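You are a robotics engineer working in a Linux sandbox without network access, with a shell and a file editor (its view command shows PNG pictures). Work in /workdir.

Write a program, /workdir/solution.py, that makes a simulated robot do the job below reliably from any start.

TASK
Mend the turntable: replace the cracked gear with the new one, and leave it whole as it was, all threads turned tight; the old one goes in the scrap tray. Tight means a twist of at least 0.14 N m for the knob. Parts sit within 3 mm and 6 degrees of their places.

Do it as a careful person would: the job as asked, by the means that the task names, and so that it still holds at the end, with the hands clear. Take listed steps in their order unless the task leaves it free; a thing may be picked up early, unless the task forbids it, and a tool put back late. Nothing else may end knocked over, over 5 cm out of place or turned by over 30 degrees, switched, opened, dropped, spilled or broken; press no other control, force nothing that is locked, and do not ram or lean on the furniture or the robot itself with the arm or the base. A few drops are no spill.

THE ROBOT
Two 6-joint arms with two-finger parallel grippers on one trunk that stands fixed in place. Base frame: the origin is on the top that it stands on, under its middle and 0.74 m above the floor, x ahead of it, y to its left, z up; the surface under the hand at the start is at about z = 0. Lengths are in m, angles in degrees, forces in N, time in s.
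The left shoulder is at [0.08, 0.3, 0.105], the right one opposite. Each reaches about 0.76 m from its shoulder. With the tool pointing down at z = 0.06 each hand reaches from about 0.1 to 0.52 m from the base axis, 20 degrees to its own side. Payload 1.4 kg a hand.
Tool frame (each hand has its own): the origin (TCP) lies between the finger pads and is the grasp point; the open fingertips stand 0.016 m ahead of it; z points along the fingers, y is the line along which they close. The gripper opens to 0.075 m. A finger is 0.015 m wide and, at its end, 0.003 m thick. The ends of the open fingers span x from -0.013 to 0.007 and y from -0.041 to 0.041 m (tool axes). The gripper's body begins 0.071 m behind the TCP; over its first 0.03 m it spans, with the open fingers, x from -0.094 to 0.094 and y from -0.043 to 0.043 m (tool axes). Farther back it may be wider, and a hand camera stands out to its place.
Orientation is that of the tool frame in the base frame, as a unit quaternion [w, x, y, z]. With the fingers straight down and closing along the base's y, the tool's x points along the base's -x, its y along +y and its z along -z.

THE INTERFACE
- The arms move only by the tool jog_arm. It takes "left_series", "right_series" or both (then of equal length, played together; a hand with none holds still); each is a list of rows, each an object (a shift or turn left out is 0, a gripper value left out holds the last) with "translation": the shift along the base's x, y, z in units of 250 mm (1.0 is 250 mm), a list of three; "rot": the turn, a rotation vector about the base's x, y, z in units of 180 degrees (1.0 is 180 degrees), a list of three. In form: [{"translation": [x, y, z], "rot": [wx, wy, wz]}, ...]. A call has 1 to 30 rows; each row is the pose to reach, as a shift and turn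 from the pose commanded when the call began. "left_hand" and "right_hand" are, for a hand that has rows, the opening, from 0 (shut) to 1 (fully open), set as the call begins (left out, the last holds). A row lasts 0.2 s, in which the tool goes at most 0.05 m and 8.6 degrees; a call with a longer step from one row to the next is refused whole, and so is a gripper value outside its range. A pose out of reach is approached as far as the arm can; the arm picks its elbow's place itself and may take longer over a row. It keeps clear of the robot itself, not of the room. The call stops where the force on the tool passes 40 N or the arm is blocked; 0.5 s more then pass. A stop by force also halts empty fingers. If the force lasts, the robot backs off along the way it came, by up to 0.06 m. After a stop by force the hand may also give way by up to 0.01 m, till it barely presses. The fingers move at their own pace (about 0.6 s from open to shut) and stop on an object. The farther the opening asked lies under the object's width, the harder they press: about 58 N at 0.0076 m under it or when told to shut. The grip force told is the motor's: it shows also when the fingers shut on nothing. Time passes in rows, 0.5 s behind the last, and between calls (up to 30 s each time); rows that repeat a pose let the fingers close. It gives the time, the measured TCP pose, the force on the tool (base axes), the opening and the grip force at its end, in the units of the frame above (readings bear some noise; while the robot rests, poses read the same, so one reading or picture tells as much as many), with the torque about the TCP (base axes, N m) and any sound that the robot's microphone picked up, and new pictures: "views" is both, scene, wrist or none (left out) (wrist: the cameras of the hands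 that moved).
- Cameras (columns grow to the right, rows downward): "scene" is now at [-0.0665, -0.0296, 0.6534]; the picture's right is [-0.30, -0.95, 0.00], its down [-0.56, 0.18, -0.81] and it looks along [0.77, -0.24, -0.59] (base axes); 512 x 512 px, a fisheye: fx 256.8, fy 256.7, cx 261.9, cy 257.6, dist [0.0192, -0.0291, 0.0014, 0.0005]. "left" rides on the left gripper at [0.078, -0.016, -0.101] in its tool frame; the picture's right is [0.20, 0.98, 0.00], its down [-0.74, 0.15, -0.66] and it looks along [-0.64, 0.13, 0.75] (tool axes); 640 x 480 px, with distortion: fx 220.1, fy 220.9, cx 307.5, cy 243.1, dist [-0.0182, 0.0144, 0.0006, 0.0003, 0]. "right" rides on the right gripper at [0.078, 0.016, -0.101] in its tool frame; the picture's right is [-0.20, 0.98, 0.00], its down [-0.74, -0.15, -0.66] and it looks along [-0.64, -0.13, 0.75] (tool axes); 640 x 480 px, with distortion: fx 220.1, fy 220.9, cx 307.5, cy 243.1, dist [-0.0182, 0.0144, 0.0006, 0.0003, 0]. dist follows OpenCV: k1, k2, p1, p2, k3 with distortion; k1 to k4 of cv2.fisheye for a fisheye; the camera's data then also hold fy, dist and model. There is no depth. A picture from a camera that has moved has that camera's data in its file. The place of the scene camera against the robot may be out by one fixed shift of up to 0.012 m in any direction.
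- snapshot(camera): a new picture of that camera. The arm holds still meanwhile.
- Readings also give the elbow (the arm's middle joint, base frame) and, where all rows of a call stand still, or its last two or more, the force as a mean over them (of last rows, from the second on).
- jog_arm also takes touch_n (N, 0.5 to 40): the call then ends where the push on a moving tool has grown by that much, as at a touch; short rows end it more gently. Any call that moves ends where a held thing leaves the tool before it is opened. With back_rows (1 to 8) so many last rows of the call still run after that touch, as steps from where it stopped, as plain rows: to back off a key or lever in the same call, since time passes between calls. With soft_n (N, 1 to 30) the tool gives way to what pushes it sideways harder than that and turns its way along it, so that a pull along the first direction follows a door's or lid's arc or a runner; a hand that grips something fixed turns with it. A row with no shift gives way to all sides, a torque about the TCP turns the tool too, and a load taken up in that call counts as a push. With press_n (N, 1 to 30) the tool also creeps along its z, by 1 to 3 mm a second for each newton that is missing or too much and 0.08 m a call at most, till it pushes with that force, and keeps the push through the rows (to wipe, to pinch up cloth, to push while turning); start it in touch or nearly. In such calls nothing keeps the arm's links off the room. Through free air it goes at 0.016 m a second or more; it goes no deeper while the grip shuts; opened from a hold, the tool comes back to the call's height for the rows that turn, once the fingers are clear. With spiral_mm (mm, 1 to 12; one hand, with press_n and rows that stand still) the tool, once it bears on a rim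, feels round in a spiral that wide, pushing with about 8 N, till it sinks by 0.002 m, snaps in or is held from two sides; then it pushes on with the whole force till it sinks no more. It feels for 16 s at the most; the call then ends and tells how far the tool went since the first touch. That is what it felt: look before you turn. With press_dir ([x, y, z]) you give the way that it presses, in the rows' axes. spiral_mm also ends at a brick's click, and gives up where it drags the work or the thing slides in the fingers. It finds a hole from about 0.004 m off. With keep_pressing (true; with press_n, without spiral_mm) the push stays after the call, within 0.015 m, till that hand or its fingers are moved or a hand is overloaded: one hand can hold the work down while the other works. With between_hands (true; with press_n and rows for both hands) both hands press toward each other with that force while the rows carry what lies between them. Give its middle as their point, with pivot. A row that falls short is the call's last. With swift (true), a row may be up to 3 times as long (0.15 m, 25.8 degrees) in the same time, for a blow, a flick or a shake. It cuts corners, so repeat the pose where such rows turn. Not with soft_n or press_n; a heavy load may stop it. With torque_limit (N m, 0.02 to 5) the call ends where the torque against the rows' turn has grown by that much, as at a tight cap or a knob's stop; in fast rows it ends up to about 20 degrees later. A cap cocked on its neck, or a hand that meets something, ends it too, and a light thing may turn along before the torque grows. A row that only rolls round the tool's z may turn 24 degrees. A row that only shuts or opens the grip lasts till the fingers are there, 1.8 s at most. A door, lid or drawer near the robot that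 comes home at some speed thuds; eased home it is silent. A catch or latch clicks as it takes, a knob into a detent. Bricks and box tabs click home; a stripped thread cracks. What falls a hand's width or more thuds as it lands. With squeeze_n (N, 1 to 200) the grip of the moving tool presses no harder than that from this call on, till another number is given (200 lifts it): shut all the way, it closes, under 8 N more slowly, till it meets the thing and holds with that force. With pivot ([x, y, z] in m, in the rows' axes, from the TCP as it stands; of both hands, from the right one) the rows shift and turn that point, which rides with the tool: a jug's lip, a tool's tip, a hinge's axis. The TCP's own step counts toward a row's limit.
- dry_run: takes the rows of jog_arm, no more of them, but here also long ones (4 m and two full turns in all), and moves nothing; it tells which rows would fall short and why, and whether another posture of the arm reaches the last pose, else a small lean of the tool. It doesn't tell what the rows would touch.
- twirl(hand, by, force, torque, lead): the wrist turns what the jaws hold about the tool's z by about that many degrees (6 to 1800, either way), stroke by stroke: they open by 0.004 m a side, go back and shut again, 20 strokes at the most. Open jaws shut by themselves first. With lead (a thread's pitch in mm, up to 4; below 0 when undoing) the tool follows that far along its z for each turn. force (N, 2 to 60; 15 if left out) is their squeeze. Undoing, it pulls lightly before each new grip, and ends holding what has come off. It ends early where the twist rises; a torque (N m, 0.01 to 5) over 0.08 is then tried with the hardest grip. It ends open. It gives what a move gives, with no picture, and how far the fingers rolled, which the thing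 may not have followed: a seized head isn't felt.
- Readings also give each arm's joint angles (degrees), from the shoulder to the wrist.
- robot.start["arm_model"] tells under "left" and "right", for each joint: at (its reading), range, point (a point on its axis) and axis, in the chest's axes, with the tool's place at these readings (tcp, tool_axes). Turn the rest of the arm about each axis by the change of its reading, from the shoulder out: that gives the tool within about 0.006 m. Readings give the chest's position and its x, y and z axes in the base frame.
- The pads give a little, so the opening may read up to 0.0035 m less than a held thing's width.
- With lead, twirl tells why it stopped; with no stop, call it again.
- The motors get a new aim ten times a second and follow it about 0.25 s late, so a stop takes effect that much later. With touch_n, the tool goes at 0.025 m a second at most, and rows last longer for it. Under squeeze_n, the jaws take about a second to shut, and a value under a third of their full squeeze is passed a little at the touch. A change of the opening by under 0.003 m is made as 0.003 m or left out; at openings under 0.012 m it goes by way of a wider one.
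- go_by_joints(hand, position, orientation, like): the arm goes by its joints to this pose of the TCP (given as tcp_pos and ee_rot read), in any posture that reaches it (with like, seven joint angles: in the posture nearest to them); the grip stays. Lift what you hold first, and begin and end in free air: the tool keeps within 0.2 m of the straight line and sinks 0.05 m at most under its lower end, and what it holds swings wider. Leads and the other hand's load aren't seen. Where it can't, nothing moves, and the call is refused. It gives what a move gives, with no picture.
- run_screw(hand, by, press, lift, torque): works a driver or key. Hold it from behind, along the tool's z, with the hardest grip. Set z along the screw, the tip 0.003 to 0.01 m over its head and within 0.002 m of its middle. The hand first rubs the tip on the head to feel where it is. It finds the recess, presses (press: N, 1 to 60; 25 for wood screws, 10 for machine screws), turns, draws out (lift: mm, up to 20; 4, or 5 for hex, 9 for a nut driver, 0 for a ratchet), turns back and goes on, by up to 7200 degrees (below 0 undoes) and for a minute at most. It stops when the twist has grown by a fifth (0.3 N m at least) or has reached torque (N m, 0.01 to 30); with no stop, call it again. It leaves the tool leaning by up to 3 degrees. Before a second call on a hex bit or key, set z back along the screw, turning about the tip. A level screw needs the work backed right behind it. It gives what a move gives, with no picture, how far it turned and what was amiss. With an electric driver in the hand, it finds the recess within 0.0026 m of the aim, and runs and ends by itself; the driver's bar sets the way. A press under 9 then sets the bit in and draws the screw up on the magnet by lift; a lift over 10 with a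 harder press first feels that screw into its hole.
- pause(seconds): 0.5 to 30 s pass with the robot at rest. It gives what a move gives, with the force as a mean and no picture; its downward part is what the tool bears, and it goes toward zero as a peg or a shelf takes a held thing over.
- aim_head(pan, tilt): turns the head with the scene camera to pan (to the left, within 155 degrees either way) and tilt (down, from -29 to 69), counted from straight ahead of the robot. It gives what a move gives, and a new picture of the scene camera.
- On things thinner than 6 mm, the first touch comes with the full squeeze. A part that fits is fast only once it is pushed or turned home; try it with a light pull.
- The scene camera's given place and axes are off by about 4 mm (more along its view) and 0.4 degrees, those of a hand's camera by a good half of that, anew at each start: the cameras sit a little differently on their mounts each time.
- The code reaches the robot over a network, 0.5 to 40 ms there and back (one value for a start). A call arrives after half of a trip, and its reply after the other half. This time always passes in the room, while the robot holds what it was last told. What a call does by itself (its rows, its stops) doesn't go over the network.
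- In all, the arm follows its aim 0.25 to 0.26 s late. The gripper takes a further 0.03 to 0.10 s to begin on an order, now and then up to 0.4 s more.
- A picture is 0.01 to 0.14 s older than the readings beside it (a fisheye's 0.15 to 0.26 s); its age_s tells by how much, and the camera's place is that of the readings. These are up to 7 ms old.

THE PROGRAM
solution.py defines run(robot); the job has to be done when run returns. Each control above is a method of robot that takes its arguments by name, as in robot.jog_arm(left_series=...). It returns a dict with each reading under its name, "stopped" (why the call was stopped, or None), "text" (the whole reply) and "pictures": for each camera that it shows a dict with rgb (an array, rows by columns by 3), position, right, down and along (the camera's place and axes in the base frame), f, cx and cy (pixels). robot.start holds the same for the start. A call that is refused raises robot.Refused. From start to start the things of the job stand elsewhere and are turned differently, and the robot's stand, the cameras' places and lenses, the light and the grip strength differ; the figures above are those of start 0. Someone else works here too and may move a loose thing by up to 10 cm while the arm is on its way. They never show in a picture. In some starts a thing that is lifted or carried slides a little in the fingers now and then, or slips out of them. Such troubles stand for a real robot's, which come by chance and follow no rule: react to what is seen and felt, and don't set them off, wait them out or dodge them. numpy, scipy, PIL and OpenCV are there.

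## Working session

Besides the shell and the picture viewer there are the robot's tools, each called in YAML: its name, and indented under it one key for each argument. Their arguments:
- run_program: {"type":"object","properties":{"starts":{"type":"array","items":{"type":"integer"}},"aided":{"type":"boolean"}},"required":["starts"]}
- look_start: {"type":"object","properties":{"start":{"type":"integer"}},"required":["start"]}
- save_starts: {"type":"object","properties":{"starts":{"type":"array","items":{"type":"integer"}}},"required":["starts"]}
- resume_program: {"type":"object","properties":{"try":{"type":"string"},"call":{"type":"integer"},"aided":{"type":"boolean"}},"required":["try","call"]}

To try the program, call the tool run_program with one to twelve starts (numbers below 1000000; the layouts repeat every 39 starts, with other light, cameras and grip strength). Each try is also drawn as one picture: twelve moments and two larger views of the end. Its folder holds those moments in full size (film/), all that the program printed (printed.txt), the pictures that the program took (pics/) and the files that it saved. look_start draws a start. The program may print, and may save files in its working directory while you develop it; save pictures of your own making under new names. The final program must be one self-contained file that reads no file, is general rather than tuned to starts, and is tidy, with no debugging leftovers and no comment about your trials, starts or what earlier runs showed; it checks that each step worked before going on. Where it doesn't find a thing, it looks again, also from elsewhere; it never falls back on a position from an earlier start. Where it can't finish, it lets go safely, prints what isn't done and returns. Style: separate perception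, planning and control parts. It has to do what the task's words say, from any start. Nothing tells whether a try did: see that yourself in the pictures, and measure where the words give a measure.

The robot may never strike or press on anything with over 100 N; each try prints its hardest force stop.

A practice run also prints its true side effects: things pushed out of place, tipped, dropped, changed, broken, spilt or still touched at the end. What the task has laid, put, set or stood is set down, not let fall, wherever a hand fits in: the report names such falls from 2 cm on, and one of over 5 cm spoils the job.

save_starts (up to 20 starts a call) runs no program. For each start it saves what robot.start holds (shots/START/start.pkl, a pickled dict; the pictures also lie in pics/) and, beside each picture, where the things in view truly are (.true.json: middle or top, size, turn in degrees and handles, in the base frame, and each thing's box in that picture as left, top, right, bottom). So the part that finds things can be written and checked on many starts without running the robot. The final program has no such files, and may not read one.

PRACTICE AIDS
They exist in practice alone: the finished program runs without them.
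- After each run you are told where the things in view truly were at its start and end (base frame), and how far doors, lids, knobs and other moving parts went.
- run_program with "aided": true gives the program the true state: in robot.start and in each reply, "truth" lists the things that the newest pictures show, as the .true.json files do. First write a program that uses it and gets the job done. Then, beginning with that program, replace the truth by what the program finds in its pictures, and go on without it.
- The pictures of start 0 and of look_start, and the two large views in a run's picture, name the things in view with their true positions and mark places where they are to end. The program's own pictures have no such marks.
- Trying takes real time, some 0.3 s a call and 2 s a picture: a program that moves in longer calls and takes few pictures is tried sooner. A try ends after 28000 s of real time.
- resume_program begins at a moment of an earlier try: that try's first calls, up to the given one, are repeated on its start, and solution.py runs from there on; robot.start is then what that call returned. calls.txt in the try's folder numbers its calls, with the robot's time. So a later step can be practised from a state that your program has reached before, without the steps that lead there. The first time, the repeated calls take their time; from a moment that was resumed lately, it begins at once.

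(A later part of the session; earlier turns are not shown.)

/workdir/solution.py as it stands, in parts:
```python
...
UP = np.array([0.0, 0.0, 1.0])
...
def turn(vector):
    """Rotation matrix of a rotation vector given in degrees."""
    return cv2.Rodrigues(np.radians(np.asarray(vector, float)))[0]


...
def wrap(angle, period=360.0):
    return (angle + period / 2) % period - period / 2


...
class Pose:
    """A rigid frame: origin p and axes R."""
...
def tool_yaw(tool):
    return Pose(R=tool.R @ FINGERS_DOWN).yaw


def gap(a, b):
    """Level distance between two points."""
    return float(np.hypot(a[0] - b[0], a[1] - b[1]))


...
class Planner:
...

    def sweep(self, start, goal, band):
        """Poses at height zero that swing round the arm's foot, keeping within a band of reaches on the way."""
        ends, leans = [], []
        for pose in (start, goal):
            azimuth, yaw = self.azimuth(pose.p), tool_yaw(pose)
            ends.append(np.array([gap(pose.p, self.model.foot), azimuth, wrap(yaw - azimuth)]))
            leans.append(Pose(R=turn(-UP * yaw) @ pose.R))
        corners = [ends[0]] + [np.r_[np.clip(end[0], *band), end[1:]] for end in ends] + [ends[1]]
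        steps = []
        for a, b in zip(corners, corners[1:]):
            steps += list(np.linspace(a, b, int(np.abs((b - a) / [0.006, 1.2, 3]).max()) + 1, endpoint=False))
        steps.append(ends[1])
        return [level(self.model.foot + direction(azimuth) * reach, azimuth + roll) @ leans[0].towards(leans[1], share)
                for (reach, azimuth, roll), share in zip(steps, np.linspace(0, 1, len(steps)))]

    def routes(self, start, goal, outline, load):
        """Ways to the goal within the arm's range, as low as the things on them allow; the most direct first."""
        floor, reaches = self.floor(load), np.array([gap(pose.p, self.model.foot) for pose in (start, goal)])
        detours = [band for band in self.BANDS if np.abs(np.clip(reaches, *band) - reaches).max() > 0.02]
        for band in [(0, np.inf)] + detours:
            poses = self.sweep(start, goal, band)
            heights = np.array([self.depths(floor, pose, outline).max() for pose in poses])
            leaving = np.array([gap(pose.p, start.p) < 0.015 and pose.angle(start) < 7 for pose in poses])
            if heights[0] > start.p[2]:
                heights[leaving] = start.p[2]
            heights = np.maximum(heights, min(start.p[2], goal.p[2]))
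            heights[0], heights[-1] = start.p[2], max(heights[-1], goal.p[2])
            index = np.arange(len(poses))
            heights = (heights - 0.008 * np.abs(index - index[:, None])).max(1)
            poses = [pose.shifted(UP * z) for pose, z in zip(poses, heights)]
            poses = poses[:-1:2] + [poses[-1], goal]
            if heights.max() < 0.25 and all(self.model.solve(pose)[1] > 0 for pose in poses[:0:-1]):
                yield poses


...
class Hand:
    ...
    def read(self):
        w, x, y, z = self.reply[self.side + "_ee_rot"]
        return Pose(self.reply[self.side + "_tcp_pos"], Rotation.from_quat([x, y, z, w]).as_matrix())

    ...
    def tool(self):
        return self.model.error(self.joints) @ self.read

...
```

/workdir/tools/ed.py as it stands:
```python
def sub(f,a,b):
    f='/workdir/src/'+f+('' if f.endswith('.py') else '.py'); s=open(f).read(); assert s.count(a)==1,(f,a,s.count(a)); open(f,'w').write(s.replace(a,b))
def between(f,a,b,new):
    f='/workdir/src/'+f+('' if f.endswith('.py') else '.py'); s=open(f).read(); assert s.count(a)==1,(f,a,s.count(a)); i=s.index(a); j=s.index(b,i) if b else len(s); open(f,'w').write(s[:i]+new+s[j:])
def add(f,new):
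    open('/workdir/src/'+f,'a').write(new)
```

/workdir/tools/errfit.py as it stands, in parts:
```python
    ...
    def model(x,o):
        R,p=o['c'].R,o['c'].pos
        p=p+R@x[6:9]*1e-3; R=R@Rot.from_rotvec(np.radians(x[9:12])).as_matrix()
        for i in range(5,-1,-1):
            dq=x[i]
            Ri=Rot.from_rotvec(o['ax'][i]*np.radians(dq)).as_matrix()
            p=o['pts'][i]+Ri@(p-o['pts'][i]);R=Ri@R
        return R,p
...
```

```bash
cd /workdir && cp -r src bak/src10_draw && rm -r src && cp -r bak/src10 src && python3 - <<'E'
exec(open('/workdir/tools/ed.py').read())
sub('55_plan','''    def sweep(self, start, goal, band):
        """Poses at height zero that swing round the arm's foot, keeping within a band of reaches on the way."""
        ends, leans = [], []
        for pose in (start, goal):
            azimuth, yaw = self.azimuth(pose.p), tool_yaw(pose)
            ends.append(np.array([gap(pose.p, self.model.foot), azimuth, wrap(yaw - azimuth)]))
            leans.append(Pose(R=turn(-UP * yaw) @ pose.R))
''','''    def polar(self, tool):
        """The reach and the azimuth of a pose from the arm's foot, and the hand's roll there."""
        azimuth = self.azimuth(tool.p)
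        return np.array([gap(tool.p, self.model.foot), azimuth, wrap(tool_yaw(tool) - azimuth)])

    def sweep(self, start, goal, band):
        """Poses at height zero that swing round the arm's foot, keeping within a band of reaches on the way."""
        ends = [self.polar(start), self.polar(goal)]
        leans = [Pose(R=turn(-UP * tool_yaw(pose)) @ pose.R) for pose in (start, goal)]
''')
sub('55_plan','''        """Ways to the goal within the arm's range, as low as the things on them allow; the most direct first."""
        floor, reaches = self.floor(load), np.array([gap(pose.p, self.model.foot) for pose in (start, goal)])
        detours = [band for band in self.BANDS if np.abs(np.clip(reaches, *band) - reaches).max() > 0.02]
        for band in [(0, np.inf)] + detours:
''','''        """Ways to the goal within the arm's range, as low as the things on them allow; the best first.

        Wide swings and rolls are best made at a middle reach, clear of the arm's shoulder and of things far out.
        """
        floor, (reaches, *angles) = self.floor(load), np.c_[self.polar(start), self.polar(goal)]
        middle = [(0.16, 0.3)] if np.ptp(angles, axis=1).max() > 30 else []
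        detours = [band for band in self.BANDS if np.abs(np.clip(reaches, *band) - reaches).max() > 0.02]
        for band in middle + [(0, np.inf)] + detours:
''')
E
python3 tools/lint.py; tools/mk.sh tools/x6.py; rm -f resume.txt; cat tools/mk.sh; wc -l solution.py
```

```text
undefined set() set()
unused [] []
long [] lines 1662
built
#!/bin/bash
cd /workdir
if [ $# -gt 0 ]; then cat src/*.py tools/dev.py "$@" > solution.py; else cat src/*.py > solution.py; fi
mkdir -p /tmp/chk && cd /tmp/chk && python3 -c "import runpy; runpy.run_path('/workdir/solution.py')['run']; print('built')"
1748 solution.py
```

run_program:
  starts: [391,422,403,402,407,394,408,390,426,418,413,421]
  aided: true

```text
start 391: the program ran to its end; ended at 452 s after 329 calls; force stops 0; side effects: none; picture: runs/067_start391/film.png
truly, at the start (base frame, m): new gear middle [0.146, -0.233, 0.01], turned -109.0 degrees; marker platter middle [0.277, -0.1, 0.077], turned -90.0 degrees; knob middle [0.277, -0.1, 0.098], turned -90.0 degrees; scrap tray top [0.368, -0.288, 0.004], turned -109.0 degrees; scrap tray middle [0.368, -0.288, 0.014], turned -109.0 degrees; leaflet middle [0.566, -0.125, 0.133], turned -95.0 degrees; rubber pad middle [0.367, -0.535, 0.012], turned -75.0 degrees; toothed rack middle [0.282, -0.576, 0.017], turned -85.0 degrees; pinion middle [0.217, -0.54, 0.009], turned 0.0 degrees; gripper finger middle [0.377, -0.615, 0.043], turned -100.0 degrees; servo middle [0.215, -0.62, 0.025], turned -78.0 degrees
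truly, at the end (base frame, m): idler wheel middle [0.277, -0.136, 0.047], turned -90.0 degrees; marker platter middle [0.277, -0.1, 0.077], turned -90.0 degrees; knob middle [0.277, -0.1, 0.098], turned -41.0 degrees; cracked gear middle [0.367, -0.29, 0.014], turned -127.0 degrees; scrap tray top [0.368, -0.288, 0.004], turned -109.0 degrees; scrap tray middle [0.368, -0.288, 0.014], turned -109.0 degrees; rubber pad middle [0.367, -0.535, 0.012], turned -75.0 degrees; pinion middle [0.217, -0.54, 0.009], turned 0.0 degrees; toothed rack middle [0.282, -0.576, 0.017], turned -85.0 degrees; leaflet middle [0.566, -0.125, 0.133], turned -95.0 degrees; gripper finger middle [0.377, -0.615, 0.043], turned -100.0 degrees; servo middle [0.215, -0.62, 0.025], turned -78.0 degrees
The turntable is mended.

start 422: the program ran to its end; ended at 410 s after 327 calls; force stops 0; side effects: none; picture: runs/067_start422/film.png
truly, at the start (base frame, m): new gear middle [0.141, 0.238, 0.01], turned 2.0 degrees; marker platter middle [0.277, 0.4, 0.077], turned -90.0 degrees; knob middle [0.277, 0.4, 0.098], turned -90.0 degrees; scrap tray top [0.329, 0.214, 0.004], turned -88.0 degrees; slotted cover middle [0.392, -0.28, 0.004], turned -88.0 degrees; leaflet middle [0.596, -0.28, 0.133], turned -90.0 degrees; gripper finger middle [0.377, -0.115, 0.043], turned -100.0 degrees; toothed rack middle [0.302, -0.484, 0.017], turned 95.0 degrees; servo middle [0.215, -0.12, 0.025], turned -78.0 degrees; rubber pad middle [0.367, -0.035, 0.012], turned -75.0 degrees; toothed rack middle [0.282, -0.076, 0.017], turned -85.0 degrees; leaflet middle [0.484, 0.512, 0.133], turned -90.0 degrees; pinion middle [0.217, -0.04, 0.009], turned 0.0 degrees; scrap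 tray middle [0.329, 0.214, 0.014], turned -88.0 degrees
truly, at the end (base frame, m): marker platter middle [0.277, 0.4, 0.077], turned -90.0 degrees; knob middle [0.277, 0.4, 0.098], turned 51.0 degrees; cracked gear middle [0.33, 0.215, 0.014], turned -148.0 degrees; scrap tray top [0.329, 0.214, 0.004], turned -88.0 degrees; slotted cover middle [0.392, -0.28, 0.004], turned -88.0 degrees; scrap tray middle [0.329, 0.214, 0.014], turned -88.0 degrees; leaflet middle [0.596, -0.28, 0.133], turned -90.0 degrees; gripper finger middle [0.377, -0.115, 0.043], turned -100.0 degrees; toothed rack middle [0.302, -0.484, 0.017], turned 95.0 degrees; leaflet middle [0.484, 0.512, 0.133], turned -90.0 degrees; servo middle [0.215, -0.12, 0.025], turned -78.0 degrees; rubber pad middle [0.367, -0.035, 0.012], turned -75.0 degrees; toothed rack middle [0.282, -0.076, 0.017], turned -85.0 degrees; pinion middle [0.217, -0.04, 0.009], turned 0.0 degrees
The turntable is mended.

start 403: the program ran to its end; ended at 395 s after 308 calls; force stops 0; side effects: none; picture: runs/067_start403/film.png
truly, at the start (base frame, m): new gear middle [0.16, 0.218, 0.01], turned -36.0 degrees; marker platter middle [0.277, 0.4, 0.077], turned -90.0 degrees; knob middle [0.277, 0.4, 0.098], turned -90.0 degrees; scrap tray top [0.328, 0.188, 0.004], turned -78.0 degrees; slotted cover middle [0.392, -0.28, 0.004], turned -88.0 degrees; leaflet middle [0.596, -0.28, 0.133], turned -90.0 degrees; gripper finger middle [0.377, -0.115, 0.043], turned -100.0 degrees; toothed rack middle [0.302, -0.484, 0.017], turned 95.0 degrees; servo middle [0.215, -0.12, 0.025], turned -78.0 degrees; rubber pad middle [0.367, -0.035, 0.012], turned -75.0 degrees; toothed rack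 middle [0.282, -0.076, 0.017], turned -85.0 degrees; pinion middle [0.217, -0.04, 0.009], turned 0.0 degrees; leaflet middle [0.541, 0.465, 0.133], turned -95.0 degrees; scrap tray middle [0.328, 0.188, 0.014], turned -78.0 degrees
truly, at the end (base frame, m): marker platter middle [0.277, 0.4, 0.077], turned -89.0 degrees; knob middle [0.277, 0.4, 0.098], turned 59.0 degrees; cracked gear middle [0.33, 0.186, 0.014], turned -151.0 degrees; scrap tray top [0.328, 0.188, 0.004], turned -78.0 degrees; slotted cover middle [0.392, -0.28, 0.004], turned -88.0 degrees; scrap tray middle [0.328, 0.188, 0.014], turned -78.0 degrees; leaflet middle [0.596, -0.28, 0.133], turned -90.0 degrees; gripper finger middle [0.377, -0.115, 0.043], turned -100.0 degrees; toothed rack middle [0.302, -0.484, 0.017], turned 95.0 degrees; servo middle [0.215, -0.12, 0.025], turned -78.0 degrees; rubber pad middle [0.367, -0.035, 0.012], turned -75.0 degrees; toothed rack middle [0.282, -0.076, 0.017], turned -85.0 degrees; leaflet middle [0.541, 0.465, 0.133], turned -95.0 degrees; pinion middle [0.217, -0.04, 0.009], turned 0.0 degrees
The turntable is mended.

start 402: the program ran to its end; ended at 407 s after 308 calls; force stops 0; side effects: none; picture: runs/067_start402/film.png
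truly, at the start (base frame, m): new gear middle [0.127, -0.187, 0.01], turned 117.0 degrees; marker platter middle [0.277, -0.1, 0.077], turned -90.0 degrees; knob middle [0.277, -0.1, 0.098], turned -90.0 degrees; scrap tray top [0.308, -0.297, 0.004], turned -98.0 degrees; scrap tray middle [0.308, -0.297, 0.014], turned -98.0 degrees; leaflet middle [0.54, -0.207, 0.133], turned -82.0 degrees; rubber pad middle [0.367, -0.535, 0.012], turned -75.0 degrees; toothed rack middle [0.282, -0.576, 0.017], turned -85.0 degrees; pinion middle [0.217, -0.54, 0.009], turned 0.0 degrees; gripper finger middle [0.377, -0.615, 0.043], turned -100.0 degrees; servo middle [0.215, -0.62, 0.025], turned -78.0 degrees
truly, at the end (base frame, m): idler wheel middle [0.277, -0.136, 0.047], turned -90.0 degrees; marker platter middle [0.277, -0.1, 0.077], turned -90.0 degrees; knob middle [0.277, -0.1, 0.098], turned 58.0 degrees; cracked gear middle [0.311, -0.298, 0.014], turned -131.0 degrees; scrap tray top [0.308, -0.297, 0.004], turned -98.0 degrees; scrap tray middle [0.308, -0.297, 0.014], turned -98.0 degrees; leaflet middle [0.54, -0.207, 0.133], turned -82.0 degrees; rubber pad middle [0.367, -0.535, 0.012], turned -75.0 degrees; pinion middle [0.217, -0.54, 0.009], turned 0.0 degrees; toothed rack middle [0.282, -0.576, 0.017], turned -85.0 degrees; gripper finger middle [0.377, -0.615, 0.043], turned -100.0 degrees; servo middle [0.215, -0.62, 0.025], turned -78.0 degrees
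The turntable is mended.

start 407: the program ran to its end; ended at 397 s after 286 calls; force stops 0; side effects: none; picture: runs/067_start407/film.png
truly, at the start (base frame, m): new gear middle [0.163, -0.2, 0.01], turned 88.0 degrees; marker platter middle [0.277, -0.15, 0.077], turned -90.0 degrees; knob middle [0.277, -0.15, 0.098], turned -90.0 degrees; scrap tray top [0.315, -0.393, 0.004], turned -127.0 degrees; scrap tray middle [0.315, -0.393, 0.014], turned -127.0 degrees; leaflet middle [0.547, -0.056, 0.133], turned -83.0 degrees; rubber pad middle [0.367, -0.585, 0.012], turned -75.0 degrees; toothed rack middle [0.282, -0.626, 0.017], turned -85.0 degrees; pinion middle [0.217, -0.59, 0.009], turned 0.0 degrees; gripper finger middle [0.377, -0.665, 0.043], turned -100.0 degrees; servo middle [0.215, -0.67, 0.025], turned -78.0 degrees
truly, at the end (base frame, m): idler wheel middle [0.277, -0.186, 0.047], turned -90.0 degrees; marker platter middle [0.277, -0.15, 0.077], turned -90.0 degrees; knob middle [0.277, -0.15, 0.098], turned 25.0 degrees; cracked gear middle [0.315, -0.391, 0.014], turned -140.0 degrees; scrap tray top [0.315, -0.393, 0.004], turned -127.0 degrees; scrap tray middle [0.315, -0.393, 0.014], turned -127.0 degrees; rubber pad middle [0.367, -0.585, 0.012], turned -75.0 degrees; pinion middle [0.217, -0.59, 0.009], turned 0.0 degrees; toothed rack middle [0.282, -0.626, 0.017], turned -85.0 degrees; leaflet middle [0.547, -0.056, 0.133], turned -83.0 degrees; gripper finger middle [0.377, -0.665, 0.043], turned -100.0 degrees; servo middle [0.215, -0.67, 0.025], turned -78.0 degrees
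The turntable is mended.

start 394: the program ran to its end; ended at 396 s after 281 calls; force stops 0; side effects: none; picture: runs/067_start394/film.png
truly, at the start (base frame, m): new gear middle [0.369, -0.099, 0.01], turned -174.0 degrees; marker platter middle [0.227, -0.1, 0.077], turned -90.0 degrees; knob middle [0.227, -0.1, 0.098], turned -90.0 degrees; scrap tray top [0.309, -0.319, 0.004], turned -71.0 degrees; scrap tray middle [0.309, -0.319, 0.014], turned -71.0 degrees; leaflet middle [0.537, -0.207, 0.133], turned -87.0 degrees; rubber pad middle [0.317, -0.535, 0.012], turned -75.0 degrees; gripper finger middle [0.327, -0.615, 0.043], turned -100.0 degrees; toothed rack middle [0.232, -0.576, 0.017], turned -85.0 degrees; pinion middle [0.167, -0.54, 0.009], turned 0.0 degrees; servo middle [0.165, -0.62, 0.025], turned -78.0 degrees
truly, at the end (base frame, m): idler wheel middle [0.227, -0.136, 0.047], turned -90.0 degrees; marker platter middle [0.227, -0.1, 0.077], turned -90.0 degrees; knob middle [0.227, -0.1, 0.098], turned 44.0 degrees; cracked gear middle [0.311, -0.32, 0.014], turned -129.0 degrees; scrap tray top [0.309, -0.319, 0.004], turned -71.0 degrees; scrap tray middle [0.309, -0.319, 0.014], turned -71.0 degrees; leaflet middle [0.537, -0.207, 0.133], turned -87.0 degrees; rubber pad middle [0.317, -0.535, 0.012], turned -75.0 degrees; toothed rack middle [0.232, -0.576, 0.017], turned -85.0 degrees; pinion middle [0.167, -0.54, 0.009], turned 0.0 degrees; gripper finger middle [0.327, -0.615, 0.043], turned -100.0 degrees; servo middle [0.165, -0.62, 0.025], turned -78.0 degrees
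The turntable is mended.

start 408: the program ran to its end; ended at 432 s after 293 calls; force stops 0; side effects: none; picture: runs/067_start408/film.png
truly, at the start (base frame, m): new gear middle [0.088, -0.141, 0.01], turned -91.0 degrees; marker platter middle [0.227, -0.1, 0.077], turned -90.0 degrees; knob middle [0.227, -0.1, 0.098], turned -90.0 degrees; scrap tray top [0.282, -0.262, 0.004], turned 24.0 degrees; leaflet middle [0.553, -0.227, 0.133], turned -87.0 degrees; scrap tray middle [0.282, -0.262, 0.014], turned 24.0 degrees; rubber pad middle [0.317, -0.535, 0.012], turned -75.0 degrees; gripper finger middle [0.327, -0.615, 0.043], turned -100.0 degrees; toothed rack middle [0.232, -0.576, 0.017], turned -85.0 degrees; pinion middle [0.167, -0.54, 0.009], turned 0.0 degrees; servo middle [0.165, -0.62, 0.025], turned -78.0 degrees
truly, at the end (base frame, m): idler wheel middle [0.227, -0.136, 0.047], turned -90.0 degrees; marker platter middle [0.227, -0.1, 0.077], turned -90.0 degrees; knob middle [0.227, -0.1, 0.098], turned 24.0 degrees; cracked gear middle [0.288, -0.266, 0.014], turned -134.0 degrees; scrap tray top [0.282, -0.262, 0.004], turned 24.0 degrees; scrap tray middle [0.282, -0.262, 0.014], turned 24.0 degrees; leaflet middle [0.553, -0.227, 0.133], turned -87.0 degrees; rubber pad middle [0.317, -0.535, 0.012], turned -75.0 degrees; toothed rack middle [0.232, -0.576, 0.017], turned -85.0 degrees; pinion middle [0.167, -0.54, 0.009], turned 0.0 degrees; gripper finger middle [0.327, -0.615, 0.043], turned -100.0 degrees; servo middle [0.165, -0.62, 0.025], turned -78.0 degrees
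The turntable is mended.

start 390: the program ran to its end; ended at 498 s after 391 calls; force stops 0; side effects: none; picture: runs/067_start390/film.png
truly, at the start (base frame, m): new gear middle [0.26, -0.348, 0.01], turned -39.0 degrees; marker platter middle [0.277, -0.1, 0.077], turned -90.0 degrees; knob middle [0.277, -0.1, 0.098], turned -90.0 degrees; scrap tray top [0.406, -0.295, 0.004], turned -112.0 degrees; scrap tray middle [0.406, -0.295, 0.014], turned -112.0 degrees; rubber pad middle [0.367, -0.535, 0.012], turned -75.0 degrees; leaflet middle [0.517, 0.008, 0.133], turned -95.0 degrees; toothed rack middle [0.282, -0.576, 0.017], turned -85.0 degrees; pinion middle [0.217, -0.54, 0.009], turned 0.0 degrees; gripper finger middle [0.377, -0.615, 0.043], turned -100.0 degrees; servo middle [0.215, -0.62, 0.025], turned -78.0 degrees
truly, at the end (base frame, m): idler wheel middle [0.277, -0.136, 0.047], turned -90.0 degrees; new gear middle [0.277, -0.1, 0.056], turned 21.0 degrees; marker platter middle [0.134, -0.387, 0.011], turned 173.0 degrees; knob middle [0.216, 0.032, 0.011], turned -34.0 degrees; cracked gear middle [0.406, -0.298, 0.014], turned -131.0 degrees; scrap tray top [0.406, -0.295, 0.004], turned -112.0 degrees; scrap tray middle [0.406, -0.295, 0.014], turned -112.0 degrees; rubber pad middle [0.367, -0.535, 0.012], turned -75.0 degrees; pinion middle [0.217, -0.54, 0.009], turned 0.0 degrees; toothed rack middle [0.282, -0.576, 0.017], turned -85.0 degrees; leaflet middle [0.517, 0.008, 0.133], turned -95.0 degrees; gripper finger middle [0.377, -0.615, 0.043], turned -100.0 degrees; servo middle [0.215, -0.62, 0.025], turned -78.0 degrees
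Trouble at 'fit the new gear': the new gear doesn't sit in its place.
Trouble at 'fit the new gear': the new gear was not found at rest within reach.
Trouble at 'fit the new gear': the new gear was not found at rest within reach.
Trouble at 'fit the new gear': the new gear doesn't sit in its place.
Trouble at 'fit the new gear': the new gear was not found at rest within reach.
Trouble at 'fit the new gear': the new gear was not found at rest within reach.
Not done: fit the new gear, fit the platter, screw the knob on tight, check the turntable.

start 426: the program ran to its end; ended at 402 s after 284 calls; force stops 0; side effects: none; picture: runs/067_start426/film.png
truly, at the start (base frame, m): new gear middle [0.177, -0.136, 0.01], turned 7.0 degrees; marker platter middle [0.277, -0.1, 0.077], turned -90.0 degrees; knob middle [0.277, -0.1, 0.098], turned -90.0 degrees; scrap tray top [0.253, -0.297, 0.004], turned -91.0 degrees; scrap tray middle [0.253, -0.297, 0.014], turned -91.0 degrees; leaflet middle [0.598, -0.17, 0.133], turned -92.0 degrees; rubber pad middle [0.367, -0.535, 0.012], turned -75.0 degrees; toothed rack middle [0.282, -0.576, 0.017], turned -85.0 degrees; pinion middle [0.217, -0.54, 0.009], turned 0.0 degrees; gripper finger middle [0.377, -0.615, 0.043], turned -100.0 degrees; servo middle [0.215, -0.62, 0.025], turned -78.0 degrees
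truly, at the end (base frame, m): idler wheel middle [0.277, -0.136, 0.047], turned -90.0 degrees; marker platter middle [0.277, -0.1, 0.077], turned -90.0 degrees; knob middle [0.277, -0.1, 0.098], turned 39.0 degrees; cracked gear middle [0.252, -0.3, 0.014], turned -147.0 degrees; scrap tray top [0.253, -0.297, 0.004], turned -91.0 degrees; scrap tray middle [0.253, -0.297, 0.014], turned -91.0 degrees; rubber pad middle [0.367, -0.535, 0.012], turned -75.0 degrees; pinion middle [0.217, -0.54, 0.009], turned 0.0 degrees; toothed rack middle [0.282, -0.576, 0.017], turned -85.0 degrees; leaflet middle [0.598, -0.17, 0.133], turned -92.0 degrees; gripper finger middle [0.377, -0.615, 0.043], turned -100.0 degrees; servo middle [0.215, -0.62, 0.025], turned -78.0 degrees
The turntable is mended.

start 418: the program ran to its end; ended at 415 s after 298 calls; force stops 0; side effects: none; picture: runs/067_start418/film.png
truly, at the start (base frame, m): new gear middle [0.166, -0.176, 0.01], turned 152.0 degrees; marker platter middle [0.277, -0.1, 0.077], turned -90.0 degrees; knob middle [0.277, -0.1, 0.098], turned -90.0 degrees; scrap tray top [0.255, -0.298, 0.004], turned -90.0 degrees; scrap tray middle [0.255, -0.298, 0.014], turned -90.0 degrees; leaflet middle [0.597, -0.198, 0.133], turned -83.0 degrees; rubber pad middle [0.367, -0.535, 0.012], turned -75.0 degrees; toothed rack middle [0.282, -0.576, 0.017], turned -85.0 degrees; pinion middle [0.217, -0.54, 0.009], turned 0.0 degrees; gripper finger middle [0.377, -0.615, 0.043], turned -100.0 degrees; servo middle [0.215, -0.62, 0.025], turned -78.0 degrees
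truly, at the end (base frame, m): idler wheel middle [0.277, -0.136, 0.047], turned -90.0 degrees; marker platter middle [0.277, -0.1, 0.077], turned -90.0 degrees; knob middle [0.277, -0.1, 0.098], turned 50.0 degrees; cracked gear middle [0.256, -0.299, 0.014], turned -132.0 degrees; scrap tray top [0.255, -0.298, 0.004], turned -90.0 degrees; scrap tray middle [0.255, -0.298, 0.014], turned -90.0 degrees; rubber pad middle [0.367, -0.535, 0.012], turned -75.0 degrees; pinion middle [0.217, -0.54, 0.009], turned 0.0 degrees; toothed rack middle [0.282, -0.576, 0.017], turned -85.0 degrees; leaflet middle [0.597, -0.198, 0.133], turned -83.0 degrees; gripper finger middle [0.377, -0.615, 0.043], turned -100.0 degrees; servo middle [0.215, -0.62, 0.025], turned -78.0 degrees
The turntable is mended.

start 413: the program ran to its end; ended at 409 s after 288 calls; force stops 0; side effects: none; picture: runs/067_start413/film.png
truly, at the start (base frame, m): new gear middle [0.16, -0.189, 0.01], turned -113.0 degrees; marker platter middle [0.277, -0.1, 0.077], turned -90.0 degrees; knob middle [0.277, -0.1, 0.098], turned -90.0 degrees; scrap tray middle [0.243, -0.378, 0.014], turned 86.0 degrees; rubber pad middle [0.367, -0.535, 0.012], turned -75.0 degrees; toothed rack middle [0.282, -0.576, 0.017], turned -85.0 degrees; leaflet middle [0.545, -0.004, 0.133], turned -88.0 degrees; pinion middle [0.217, -0.54, 0.009], turned 0.0 degrees; gripper finger middle [0.377, -0.615, 0.043], turned -100.0 degrees; servo middle [0.215, -0.62, 0.025], turned -78.0 degrees
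truly, at the end (base frame, m): idler wheel middle [0.277, -0.136, 0.047], turned -90.0 degrees; marker platter middle [0.277, -0.1, 0.077], turned -90.0 degrees; knob middle [0.277, -0.1, 0.098], turned 44.0 degrees; cracked gear middle [0.244, -0.38, 0.014], turned -153.0 degrees; scrap tray top [0.243, -0.378, 0.004], turned 86.0 degrees; scrap tray middle [0.243, -0.378, 0.014], turned 86.0 degrees; rubber pad middle [0.367, -0.535, 0.012], turned -75.0 degrees; pinion middle [0.217, -0.54, 0.009], turned 0.0 degrees; toothed rack middle [0.282, -0.576, 0.017], turned -85.0 degrees; leaflet middle [0.545, -0.004, 0.133], turned -88.0 degrees; gripper finger middle [0.377, -0.615, 0.043], turned -100.0 degrees; servo middle [0.215, -0.62, 0.025], turned -78.0 degrees
The turntable is mended.

start 421: the program ran to its end; ended at 480 s after 329 calls; force stops 0; side effects: none; picture: runs/067_start421/film.png
truly, at the start (base frame, m): new gear middle [0.149, -0.197, 0.01], turned -117.0 degrees; marker platter middle [0.196, -0.087, 0.077], turned -45.0 degrees; knob middle [0.196, -0.087, 0.098], turned -45.0 degrees; scrap tray top [0.264, -0.304, 0.004], turned 88.0 degrees; scrap tray middle [0.264, -0.304, 0.014], turned 88.0 degrees; leaflet middle [0.357, 0.035, 0.133], turned -44.0 degrees; pinion middle [0.465, -0.441, 0.009], turned 45.0 degrees; rubber pad middle [0.567, -0.331, 0.012], turned -30.0 degrees; toothed rack middle [0.536, -0.42, 0.017], turned -40.0 degrees; servo middle [0.52, -0.499, 0.025], turned -33.0 degrees; gripper finger middle [0.631, -0.38, 0.043], turned -55.0 degrees; slotted cover middle [0.758, -0.486, 0.004], turned -43.0 degrees
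truly, at the end (base frame, m): idler wheel middle [0.221, -0.112, 0.047], turned -45.0 degrees; marker platter middle [0.196, -0.087, 0.077], turned -45.0 degrees; knob middle [0.196, -0.087, 0.098], turned 112.0 degrees; cracked gear middle [0.271, -0.309, 0.014], turned -148.0 degrees; scrap tray top [0.264, -0.304, 0.004], turned 88.0 degrees; scrap tray middle [0.264, -0.304, 0.014], turned 88.0 degrees; leaflet middle [0.357, 0.035, 0.133], turned -44.0 degrees; toothed rack middle [0.536, -0.42, 0.017], turned -40.0 degrees; rubber pad middle [0.567, -0.331, 0.012], turned -30.0 degrees; gripper finger middle [0.631, -0.38, 0.043], turned -55.0 degrees
The turntable is mended.
```

```bash
cd /workdir && awk '/>> STEP grip the cracked gear/{c++} c>=1' runs/067_start390/dev.txt | grep -v dry_run | cut -c1-165 | grep -v "^  #.*series=[0-9]* \[" | head -75; grep -n "GEAR = \|^GEAR\|PLATTER = \|KNOB = \|SPINDLE_TOP\|TOOTH" src/10_head.py src/2*.py src/3*.py | head
```

```text
>> STEP grip the cracked gear 139 185s
>> CHECKPOINT 139 4
  #140 186.2s series=1 hand=0.507 [170.6 -460.3 67.0 | -51.1 0.3 1.9] F [-0.4, 1.3, -1.7] Mz 0.07 w 38.0 0.1
> measure cracked gear True [283.1 -100.1 46.9 | 5.4 -0.8 -0.4] ([0.277, -0.1, 0.056], -90.0, 0)
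> measure cracked gear True [284.1 -100.0 46.8 | 5.4 -0.8 0.2] ([0.277, -0.1, 0.056], -90.0, 0)
  #147 195.4s series=1 hand=0.0 [279.8 -98.7 77.2 | 46.6 0.4 2.4] F [-2.1, -2.1, 0.6] Mz 0.02 w 20.8 57.8
> knob [222.0 34.9 3.9 | 63.8 -0.2 0.4] platt [166.8 -461.9 1.8 | -99.6 -1.2 -0.9] crack [284.1 -100.0 46.8 | 5.4 -0.8 0.2] new g [59.9 228.1 0.0 | 0.0 0.0 0.0] tray
>> STEP put the cracked gear in the scrap tray 147 195s
>> CHECKPOINT 147 5
  #148 198.8s series=9 touch_n=25 [279.6 -97.7 135.6 | 46.9 0.2 2.1] F [2.0, -0.6, -2.8] Mz 0.06 w 20.8 58.4
> grip cracked gear True [1.3 0.3 29.1 | 36.0 0.5 0.6] at [282.9 -98.1 105.1 | 5.9 0.1 -0.6] ([0.278, -0.098, 0.114], -90.0, 0)
  #159 209.9s series=10 touch_n=9 [407.2 -297.3 34.1 | 4.9 -0.3 2.4] F [-3.6, -0.4, 0.4] Mz 0.0 w 20.8 58.4 stopped in row 8: TOUCH; aim on line
  #160 210.8s series=1 hand=0.507 [407.5 -297.0 34.4 | 5.0 -0.3 2.4] F [-5.2, -0.3, -0.3] Mz -0.02 w 37.6 0.1
> measure cracked gear True [410.2 -301.1 1.0 | -35.9 -0.1 -1.2] ([0.406, -0.298, 0.014], -131.0, 0)
> knob [222.0 34.9 3.9 | 63.8 -0.2 0.4] platt [166.8 -461.9 1.8 | -99.6 -1.2 -0.9] crack [410.2 -301.1 1.0 | -35.9 -0.1 -1.2] new g [59.9 228.1 0.0 | 0.0 0.0 0.0] tr
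>> STEP fit the new gear 162 212s
>> CHECKPOINT 162 6
  #163 213.0s series=1 hand=0.507 [407.6 -297.7 71.4 | 5.0 -0.4 2.4] F [0.1, 0.2, -3.0] Mz -0.04 w 37.6 0.0
  #166 216.6s series=1 hand=0.507 [407.9 -297.7 71.6 | 5.0 -0.6 2.4] F [1.0, 0.0, -2.4] Mz -0.01 w 37.6 0.0
  #167 221.4s series=1 hand=0.507 [408.1 -297.6 72.0 | 5.1 -0.6 2.4] F [1.3, 0.2, -2.0] Mz -0.05 w 37.6 0.0
> measure new gear True [260.8 -350.4 0.7 | 1.3 0.4 -0.8] ([0.26, -0.348, 0.01], -39.0, 0)
> measure new gear True [261.3 -350.7 0.4 | 1.2 0.3 -1.1] ([0.26, -0.348, 0.01], -39.0, 0)
> measure new gear False [261.3 -350.7 0.4 | 1.2 0.3 -1.1] ([0.26, -0.348, 0.01], -39.0, 0)
> measure new gear True [259.5 -349.9 2.0 | -5.3 -1.9 9.1] ([0.26, -0.348, 0.01], -39.0, 0)
  #181 238.7s series=1 hand=0.0 [257.6 -345.9 31.0 | -9.3 0.5 2.5] F [-1.2, 1.9, 3.0] Mz 0.02 w 19.5 58.3
  #182 241.4s series=7 touch_n=25 [258.8 -346.7 76.0 | -9.5 0.7 2.5] F [0.0, 1.0, -3.9] Mz -0.03 w 19.1 57.8
> grip new gear True [4.5 2.1 30.4 | -4.0 8.1 -9.6] at [257.3 -347.0 44.2 | -10.6 8.1 9.7] ([0.261, -0.348, 0.051], -36.0, 2)
> grip new gear True [4.8 1.8 30.8 | -3.5 9.6 -8.7] at [257.0 -347.2 43.9 | -11.0 9.6 8.8] ([0.261, -0.348, 0.051], -36.0, 2)
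> grip new gear True [4.4 2.3 30.0 | -4.4 5.8 -10.4] at [277.0 -275.8 44.7 | 10.0 -2.8 1.8] ([0.278, -0.275, 0.052], -15.0, 11)
  #191 247.8s series=10 touch_n=9 [276.2 -276.2 37.0 | 11.1 -8.6 -7.0] F [0.4, -1.1, -3.2] Mz 0.06 w 19.1 58.1 stopped in row 6: TOUCH; aim on line
  #192 248.8s series=1 hand=0.507 [275.7 -276.3 37.7 | 11.1 -8.4 -6.9] F [2.7, -0.2, -1.5] Mz 0.03 w 38.3 0.1
> measure new gear True [283.4 -280.7 0.6 | -3.9 -0.1 -0.6] ([0.28, -0.279, 0.01], -16.0, 0)
  #195 255.4s series=1 hand=0.507 [274.9 -277.2 79.5 | 10.9 -8.6 -6.9] F [-2.2, -0.7, -1.1] Mz 0.0 w 38.3 0.1
> measure new gear True [282.0 -280.5 0.3 | -3.7 0.2 -0.8] ([0.28, -0.279, 0.01], -16.0, 0)
> measure new gear True [283.1 -279.4 -0.4 | -3.5 0.0 -0.8] ([0.28, -0.279, 0.01], -16.0, 0)
> measure new gear True [282.8 -279.1 -0.6 | -3.5 0.1 -0.8] ([0.28, -0.279, 0.01], -16.0, 0)
  #205 266.8s series=1 hand=0.0 [279.8 -276.2 29.0 | 10.0 0.2 2.4] F [-0.6, 0.0, 4.4] Mz -0.04 w 19.1 57.7
  #206 269.4s series=7 touch_n=25 [281.5 -276.7 70.6 | 9.8 0.2 2.6] F [-0.6, 0.7, -3.6] Mz -0.03 w 19.1 58.0
> grip new gear True [1.0 0.6 27.4 | 8.6 0.6 0.3] at [283.9 -278.6 41.9 | -3.9 0.3 0.0] ([0.281, -0.278, 0.051], -16.0, 1)
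> grip new gear False [1.0 0.6 27.4 | 8.6 0.6 0.3] at [284.1 -96.8 113.3 | 33.5 -0.5 0.6] ([0.279, -0.097, 0.122], 21.0, 1)
  #215 283.5s series=16 touch_n=12 [279.4 -100.3 76.0 | 46.4 -0.1 2.5] F [-0.6, -0.5, 1.1] Mz 0.01 w 19.1 58.2 stopped in row 16: TOUCH; aim on line
  #216 284.4s series=1 hand=0.507 [279.3 -100.3 76.1 | 46.4 -0.1 2.5] F [-0.1, -0.1, 0.2] Mz 0.02 w 38.3 0.0
> measure new gear False [282.6 -100.2 47.3 | 32.8 -0.0 0.0] ([0.277, -0.1, 0.056], 20.0, 0)
>> SETBACK 218 the new gear doesn't sit in its place
  #219 286.8s series=1 hand=0.724 [279.0 -101.4 124.0 | 46.3 0.0 2.5] F [0.1, -0.9, -2.6] Mz 0.01 w 54.5 0.1
>> STEP fit the new gear 220 288s
>> CHECKPOINT 220 6
  #221 288.8s series=1 hand=0.507 [279.3 -101.5 133.2 | 46.3 -0.1 2.5] F [-0.6, -1.1, -2.2] Mz -0.02 w 38.3 0.0
> measure new gear False [282.6 -100.2 47.3 | 32.8 -0.0 0.0] ([0.277, -0.1, 0.056], 20.0, 0)
  #227 291.2s series=1 hand=0.507 [276.8 -102.2 127.5 | 46.6 1.0 2.6] F [-0.5, -0.2, 1.2] Mz -0.06 w 38.3 0.1
>> SETBACK 255 the new gear was not found at rest within reach
  #256 311.2s series=1 hand=0.724 [142.2 -522.3 144.0 | -65.4 0.3 1.9] F [0.0, 4.0, -1.5] Mz -0.05 w 54.5 0.0
>> STEP fit the new gear 257 312s
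>> CHECKPOINT 257 6
  #258 313.1s series=1 hand=0.507 [142.2 -522.3 154.4 | -65.4 -0.1 1.8] F [-0.8, 1.0, -1.4] Mz 0.01 w 38.3 0.0
  #261 318.2s series=1 hand=0.507 [142.2 -522.4 154.6 | -65.4 -0.1 1.8] F [1.3, -0.1, -1.9] Mz 0.0 w 38.3 0.0
>> SETBACK 281 the new gear was not found at rest within reach
  #282 338.8s series=1 hand=0.724 [143.3 -520.3 141.1 | -65.5 0.4 1.8] F [-0.2, 0.4, 2.1] Mz -0.02 w 54.5 0.0
>> STEP fit the new gear 283 340s
>> CHECKPOINT 283 6
  #284 340.7s series=1 hand=0.507 [144.4 -519.7 149.7 | -65.4 0.3 1.7] F [-0.8, -0.5, -1.3] Mz 0.06 w 38.3 0.1
  #287 345.7s series=1 hand=0.507 [144.6 -519.8 149.9 | -65.4 0.3 1.7] F [0.1, -1.5, -1.2] Mz 0.02 w 38.3 0.0
  #292 353.6s series=1 hand=0.507 [298.8 -295.5 142.5 | 4.8 0.5 2.4] F [-2.8, -0.5, -2.2] Mz 0.02 w 38.3 0.0
> measure new gear False [341.4 -21.9 0.0 | 0.0 0.0 0.0] ([0.277, -0.1, 0.056], 20.0, 0)
> measure new gear False [341.4 -21.9 0.0 | 0.0 0.0 0.0] ([0.277, -0.1, 0.056], 20.0, 0)
> measure new gear True [283.3 -100.3 46.5 | 5.0 0.4 0.2] ([0.277, -0.1, 0.056], 20.0, 0)
> measure new gear False [283.3 -100.3 46.5 | 5.0 0.4 0.2] ([0.277, -0.1, 0.056], 20.0, 0)
> measure new gear False [283.3 -100.3 46.5 | 5.0 0.4 0.2] ([0.277, -0.1, 0.056], 20.0, 0)
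> measure new gear False [283.3 -100.3 46.5 | 5.0 0.4 0.2] ([0.277, -0.1, 0.056], 20.0, 0)
  #310 422.6s series=1 hand=0.0 [278.5 -98.6 75.4 | 46.4 0.5 2.4] F [-4.0, -3.3, 0.6] Mz 0.0 w 19.1 58.5
  #311 425.9s series=9 touch_n=25 [280.9 -97.0 133.8 | 46.4 -0.1 2.3] F [-2.5, -2.0, -3.2] Mz 0.07 w 19.1 58.4
> grip new gear False [0.8 0.0 27.5 | 36.4 0.5 0.0] at [284.9 -97.1 104.9 | 5.0 -0.1 0.4] ([0.279, -0.097, 0.114], 20.0, 1)
> grip new gear False [0.8 0.0 27.5 | 36.4 0.5 0.0] at [285.3 -96.9 112.0 | 5.0 -0.2 0.4] ([0.28, -0.097, 0.121], 20.0, 1)
  #320 437.8s series=16 touch_n=12 [279.3 -100.1 75.3 | 46.9 -0.1 2.1] F [-2.3, -2.6, -0.3] Mz 0.0 w 19.1 57.6 stopped in row 16: TOUCH; aim on line
  #321 438.7s series=1 hand=0.507 [279.2 -100.0 75.4 | 46.9 -0.1 2.1] F [0.6, -1.0, -0.8] Mz -0.02 w 38.3 0.1
src/10_head.py:28:KNOB = Kind(radius=0.015, height=0.021, face=0.0155, held=0.023, width=0.029, seat=0.088)
src/10_head.py:29:PLATTER = Kind(radius=0.072, height=0.021, face=0.0055, held=0.025, width=0.040, seat=0.066)
src/10_head.py:30:GEAR = Kind(radius=0.028, height=0.020, face=0.010, held=0.028, width=0.022, seat=0.046)
src/10_head.py:33:TOOTH_PITCH = 360 / TEETH
src/10_head.py:40:SPINDLE_TOP, GEAR_TRAIN_TOP = 0.096, 0.056
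src/32_pattern.py:13:    centre = TOOTH_PATTERN.centres[index]
src/32_pattern.py:15:    off_tooth = np.abs(wrap(np.degrees(np.arctan2(y, x)), TOOTH_PITCH)) / TOOTH_PITCH
src/32_pattern.py:69:TOOTH_PATTERN = Pattern(
src/32_pattern.py:70:    direction(TOOTH_PITCH * np.arange(TEETH)) * 0.0255 + UP * GEAR.face, 0.005, draw_teeth,
src/34_find.py:69:    return TOOTH_PATTERN.track(view, guess, stiffness=0.1) if score > 0.2 else None
```

```bash
cd /workdir && cat src/32_pattern.py && sed -n 1,135p src/34_find.py
```

```text
MARKER_BITS = np.array([np.pad(np.pad([[int(bit) for bit in row] for row in code.split()], 1), 1, constant_values=1)
                        for code in MARKER_CODES], float)


def draw_marker(index, x, y):
    row, column = (np.clip(np.floor((a / MARKER_SIDE + 0.5) * 7).astype(int) + 1, 0, 8) for a in (x, y))
    return MARKER_BITS[index][row, column]


def draw_teeth(index, x, y):
    centre = TOOTH_PATTERN.centres[index]
    x, y = x + centre[0], y + centre[1]
    off_tooth = np.abs(wrap(np.degrees(np.arctan2(y, x)), TOOTH_PITCH)) / TOOTH_PITCH
    return (np.hypot(x, y) < np.interp(off_tooth, [0.10, 0.22, 0.30], [0.0281, 0.0261, 0.0237])) * 1.0


class Pattern:
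    """Patches on the flat face of a part, by which its pose is measured.

    Each stage gives the grid step, the search distance, the blur and the least correlation of one round of matching.
    """

    def __init__(self, centres, half, draw, stages, least, tolerance):
        self.centres, self.half, self.draw = centres, half, draw
        self.stages, self.least, self.tolerance = stages, least, tolerance

    @lru_cache(maxsize=None)
    def template(self, index, step, blur):
        n = int(self.half / step)
        x, y = np.mgrid[-4 * n - 2:4 * n + 3, -4 * n - 2:4 * n + 3] * step / 4
        return ndimage.gaussian_filter(self.draw(index, x, y), 4 * blur / step)[2::4, 2::4].astype(np.float32)

    def match(self, view, part, step, search, blur, least):
        """The patches that lie near where this pose puts them, and their pixels."""
        points, pixels = [], []
        for index, centre in enumerate(self.centres):
            template = self.template(index, step, blur)
            grid = plane_grid(part @ Pose(centre), (len(template) // 2) * step + search, step)
            score, offset = peak(cv2.matchTemplate(view.sample(view.red, grid), template, cv2.TM_CCOEFF_NORMED))
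            if score > least:
                points.append(centre)
                pixels.append(view.project(part.apply(centre + np.r_[offset * step, 0])))
        return np.array(points), np.array(pixels)

    def track(self, view, guess, stiffness=0.005):
        """Pose of the part from a close guess, or None; stiffness holds it to the guess's height and tilt."""
        def moved(x):
            return guess @ Pose(x[:3] * 1e-3, turn(x[3:]))

        def misfit(x):
            return np.r_[(view.project(moved(x).apply(points)) - pixels).ravel(), stiffness * x[2:5]]

        x = np.zeros(6)
        for stage in self.stages:
            points, pixels = self.match(view, moved(x), *stage)
            if len(points) < self.least:
                return None
            x = least_squares(misfit, x, loss="soft_l1", f_scale=0.3).x
        errors = np.hypot(*misfit(x)[:-3].reshape(-1, 2).T)
        return moved(x) if np.sum(errors < self.tolerance) >= self.least else None


MARKER_PATTERN = Pattern(
    direction(45.0 * np.arange(8)) * MARKER_RING + UP * PLATTER.face, MARKER_SIDE / 2 + 0.002, draw_marker,
    ((0.001, 0.012, 0.0012, 0.6), (0.0005, 0.005, 0.0007, 0.75), (0.0004, 0.002, 0.0006, 0.85),
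     (0.0004, 0.002, 0.0006, 0.85)), least=4, tolerance=0.4)
TOOTH_PATTERN = Pattern(
    direction(TOOTH_PITCH * np.arange(TEETH)) * 0.0255 + UP * GEAR.face, 0.005, draw_teeth,
    ((0.0004, 0.0024, 0.0006, 0.7), (0.0003, 0.0015, 0.0005, 0.75), (0.0003, 0.0012, 0.0005, 0.75)),
    least=7, tolerance=1.0)


def face_grid(frame, kind, half, step):
    return plane_grid(frame @ Pose(UP * kind.face), half, step)


@lru_cache(maxsize=None)
def platter_template(yaw, step):
    points = plane_grid(level((0, 0, 0), -yaw), PLATTER.radius + 2 * step, step / 2)
    radius = np.hypot(points[..., 0], points[..., 1])
    picture = np.where(radius < PLATTER.radius, 1.0, 0.3)
    for index, centre in enumerate(MARKER_PATTERN.centres):
        picture *= draw_marker(index, points[..., 0] - centre[0], points[..., 1] - centre[1])
    picture[(radius < 0.028) | (radius > PLATTER.radius + 0.005)] = 0.6
    return ndimage.gaussian_filter(picture, 1.5)[::2, ::2].astype(np.float32)


def spot_platter(view, frame, search):
    """Score and rough pose of the platter, if it lies in the x-y plane of a frame."""
    step = 0.0024
    image = view.sample(view.red, face_grid(frame, PLATTER, search + PLATTER.radius, step / 2))
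    image = np.sqrt(np.maximum(cv2.GaussianBlur(image, (0, 0), 1)[::2, ::2], 0))
    image[::2] += 0.5    # keeps the correlation defined where the picture is blank
    spots = [peak(cv2.matchTemplate(image, platter_template(yaw, step), cv2.TM_CCOEFF_NORMED)) + (yaw,)
             for yaw in range(0, 360, 6)]
    score, offset, yaw = max(spots, key=lambda spot: spot[0])
    return score, frame @ level(np.r_[offset * step, 0], yaw)


def read_markers(view, centre, search):
    """Rough poses of a platter near a point, however it lies: one for each marker that a hand's camera can read."""
    if view.fisheye:
        return []
    codes = [cv2.aruco.Dictionary.getByteListFromBits(np.uint8(bits[2:-2, 2:-2])) for bits in MARKER_BITS]
    outlines, indices, _ = cv2.aruco.ArucoDetector(cv2.aruco.Dictionary(np.vstack(codes), 5, 1)).detectMarkers(view.rgb)
    corners = np.array([[-1, -1, 0], [-1, 1, 0], [1, 1, 0], [1, -1, 0]]) * MARKER_SIDE / 2
    lens, poses = np.r_[np.c_[np.diag(view.focal), view.centre], [UP]], []
    for outline, index in zip(outlines, np.ravel(indices)):
        _, rotation, shift = cv2.solvePnP(corners + MARKER_PATTERN.centres[index], outline[0], lens, view.dist,
                                          flags=cv2.SOLVEPNP_IPPE)
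        poses.append(view.pose @ Pose(shift.ravel(), cv2.Rodrigues(rotation)[0]))
    return [pose for pose in poses if gap(pose.p, centre) < search + 0.02 and pose.p[2] > -0.015 and pose.tilt < 45]


def find_platter(view, frames, search):
    spots = (spot_platter(view, frame, search)[1] for frame in frames)
    guesses = chain(frames, read_markers(view, frames[0].p, search), spots)
    return next(filter(None, (MARKER_PATTERN.track(view, guess) for guess in guesses)), None)


def spot_teeth(view, frame, search, colour):
    """Score and rough pose of a gear of this colour, if it lies in the x-y plane of a frame."""
    step = 0.0006
    x, y, _ = np.moveaxis(plane_grid(Pose(), GEAR.radius + 0.002, step), -1, 0)
    ring, face = np.exp(-((np.hypot(x, y) - 0.0257) / 0.0018) ** 2), np.hypot(x, y) < 0.022
    grid = face_grid(frame, GEAR, search + GEAR.radius, step)
    image = np.log(np.maximum(view.sample(view.red, grid), 0) + 10)
    detail = image - cv2.GaussianBlur(image, (0, 0), 0.002 / step)
    detail /= np.sqrt(cv2.GaussianBlur(detail ** 2, (0, 0), 0.003 / step) + 0.03 ** 2)
    cosine, sine = (correlate(detail, ring * wave(TEETH * np.arctan2(y, x)) / ring.sum()) for wave in (np.cos, np.sin))
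    strength = np.hypot(cosine, sine) * (correlate(view.sample(view.colours[colour], grid), face / face.sum()) > 0.4)
    score, offset = peak(strength)
    best = np.argmax(strength)
    return score, frame @ level(np.r_[offset * step, 0], heading([cosine.flat[best], sine.flat[best]]) / TEETH)


def find_gear(view, frames, search, colour):
    score, guess = max((spot_teeth(view, frame, search, colour) for frame in frames), key=lambda spot: spot[0])
    return TOOTH_PATTERN.track(view, guess, stiffness=0.1) if score > 0.2 else None


def correlate(image, kernel):
    return cv2.matchTemplate(image.astype(np.float32), kernel.astype(np.float32), cv2.TM_CCORR)


def spot_shapes(view, evidence, frame, half, search, step, rim):
    """Places in the x-y plane of a frame where the evidence fills an outline but not its rim, the best first."""
    points = plane_grid(Pose(), np.linalg.norm(half) + rim, step)
    image = view.sample(evidence, plane_grid(frame, search + np.linalg.norm(half) + rim, step))
    yaws = range(0, 180, 10) if len(half) > 1 else [0]
    scores = []
    for yaw in yaws:
        outside = Solid(level((0, 0, 0), yaw), half, 0).outside(points)
        within, around = outside < 0, (outside > 0.3 * rim) & (outside < rim)
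        scores.append(correlate(image, within / within.sum() - around / around.sum()))
    best, turns = np.max(scores, 0), np.argmax(scores, 0)
    cells = np.argwhere((best == ndimage.maximum_filter(best, int(2 * half[0] / step))) & (best > 0.3))
    spots = [(best[i, j], frame @ level(np.r_[([i, j] - (np.array(best.shape) - 1) / 2) * step, 0], yaws[turns[i, j]]))
             for i, j in cells]
    return sorted(spots, key=lambda spot: -spot[0])


def spot_discs(view, frame, search, kind, colour, least):
    """Rough poses of round patches of a part's size and colour, the best first."""
    evidence = view.colours[colour] - 0.5 * view.colours["bench"]
    spots = spot_shapes(view, evidence, frame @ Pose(UP * kind.face), (kind.radius,), search, 0.002, 0.016)
    return [pose @ Pose(-UP * kind.face) for score, pose in spots if score > least]


def find_fallen_gear(view, centre, search, colour):
    """Pose of a gear at any height and tilt, sought along the line of sight to each patch of its colour; or None."""
    turns = [turn([x, y, 0]) for x, y in product(range(-40, 41, 8), repeat=2) if np.hypot(x, y) < 42]
    for spot in spot_discs(view, Pose(at_height(centre, 0.02)), search + 0.02, GEAR, colour, 0.5)[:3]:
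        sight = spot.apply(UP * GEAR.face) - view.pose.p
        faces = [view.pose.p + sight * (z - view.pose.p[2]) / sight[2] for z in np.arange(0.012, 0.08, 0.008)]
        gear = find_gear(view, [Pose(face - R[:, 2] * GEAR.face, R) for face in faces for R in turns], 0.01, colour)
        if gear:
            return gear
    return None


KNOB_BODIES = (cylinder(KNOB.width / 2, 0.0105, 0.020), cylinder(0.008, 0, 0.0105))    # its head and its stem


def knob_footing(knob):
    """The point under the middle of the knob's head, at the height of whatever it lies on."""
    return at_height(knob.apply(UP * KNOB.face), knob.apply(np.concatenate(KNOB_BODIES))[:, 2].min())


def knob_rests(footing):
    """The poses in which the knob can lie: upright, on head and stem, on the rim of its head, or upside down."""
    turns = [(0, 0), (180, 0)] + [(tilt, yaw) for tilt in (53, 90) for yaw in range(0, 360, 6)]
    poses = [level((0, 0, 0), yaw) @ Pose(R=turn([0, tilt, 0])) for tilt, yaw in turns]
    return [pose.shifted(footing - knob_footing(pose)) for pose in poses]


def bore_evidence(view, knob):
    """Positive where a pose turns the knob's bore to the camera and a dark spot is there, negative where none is."""
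    sight = view.pose.p - knob.p
    if -knob.R[:, 2] @ sight < 0.4 * np.linalg.norm(sight):
        return 0.0
    face = cv2.blur(view.sample(view.red, plane_grid(knob, 0.005, 0.0005)), (4, 4))
    return 0.7 - face[6:-6, 6:-6].min() / (np.percentile(face, 70) + 1)
```

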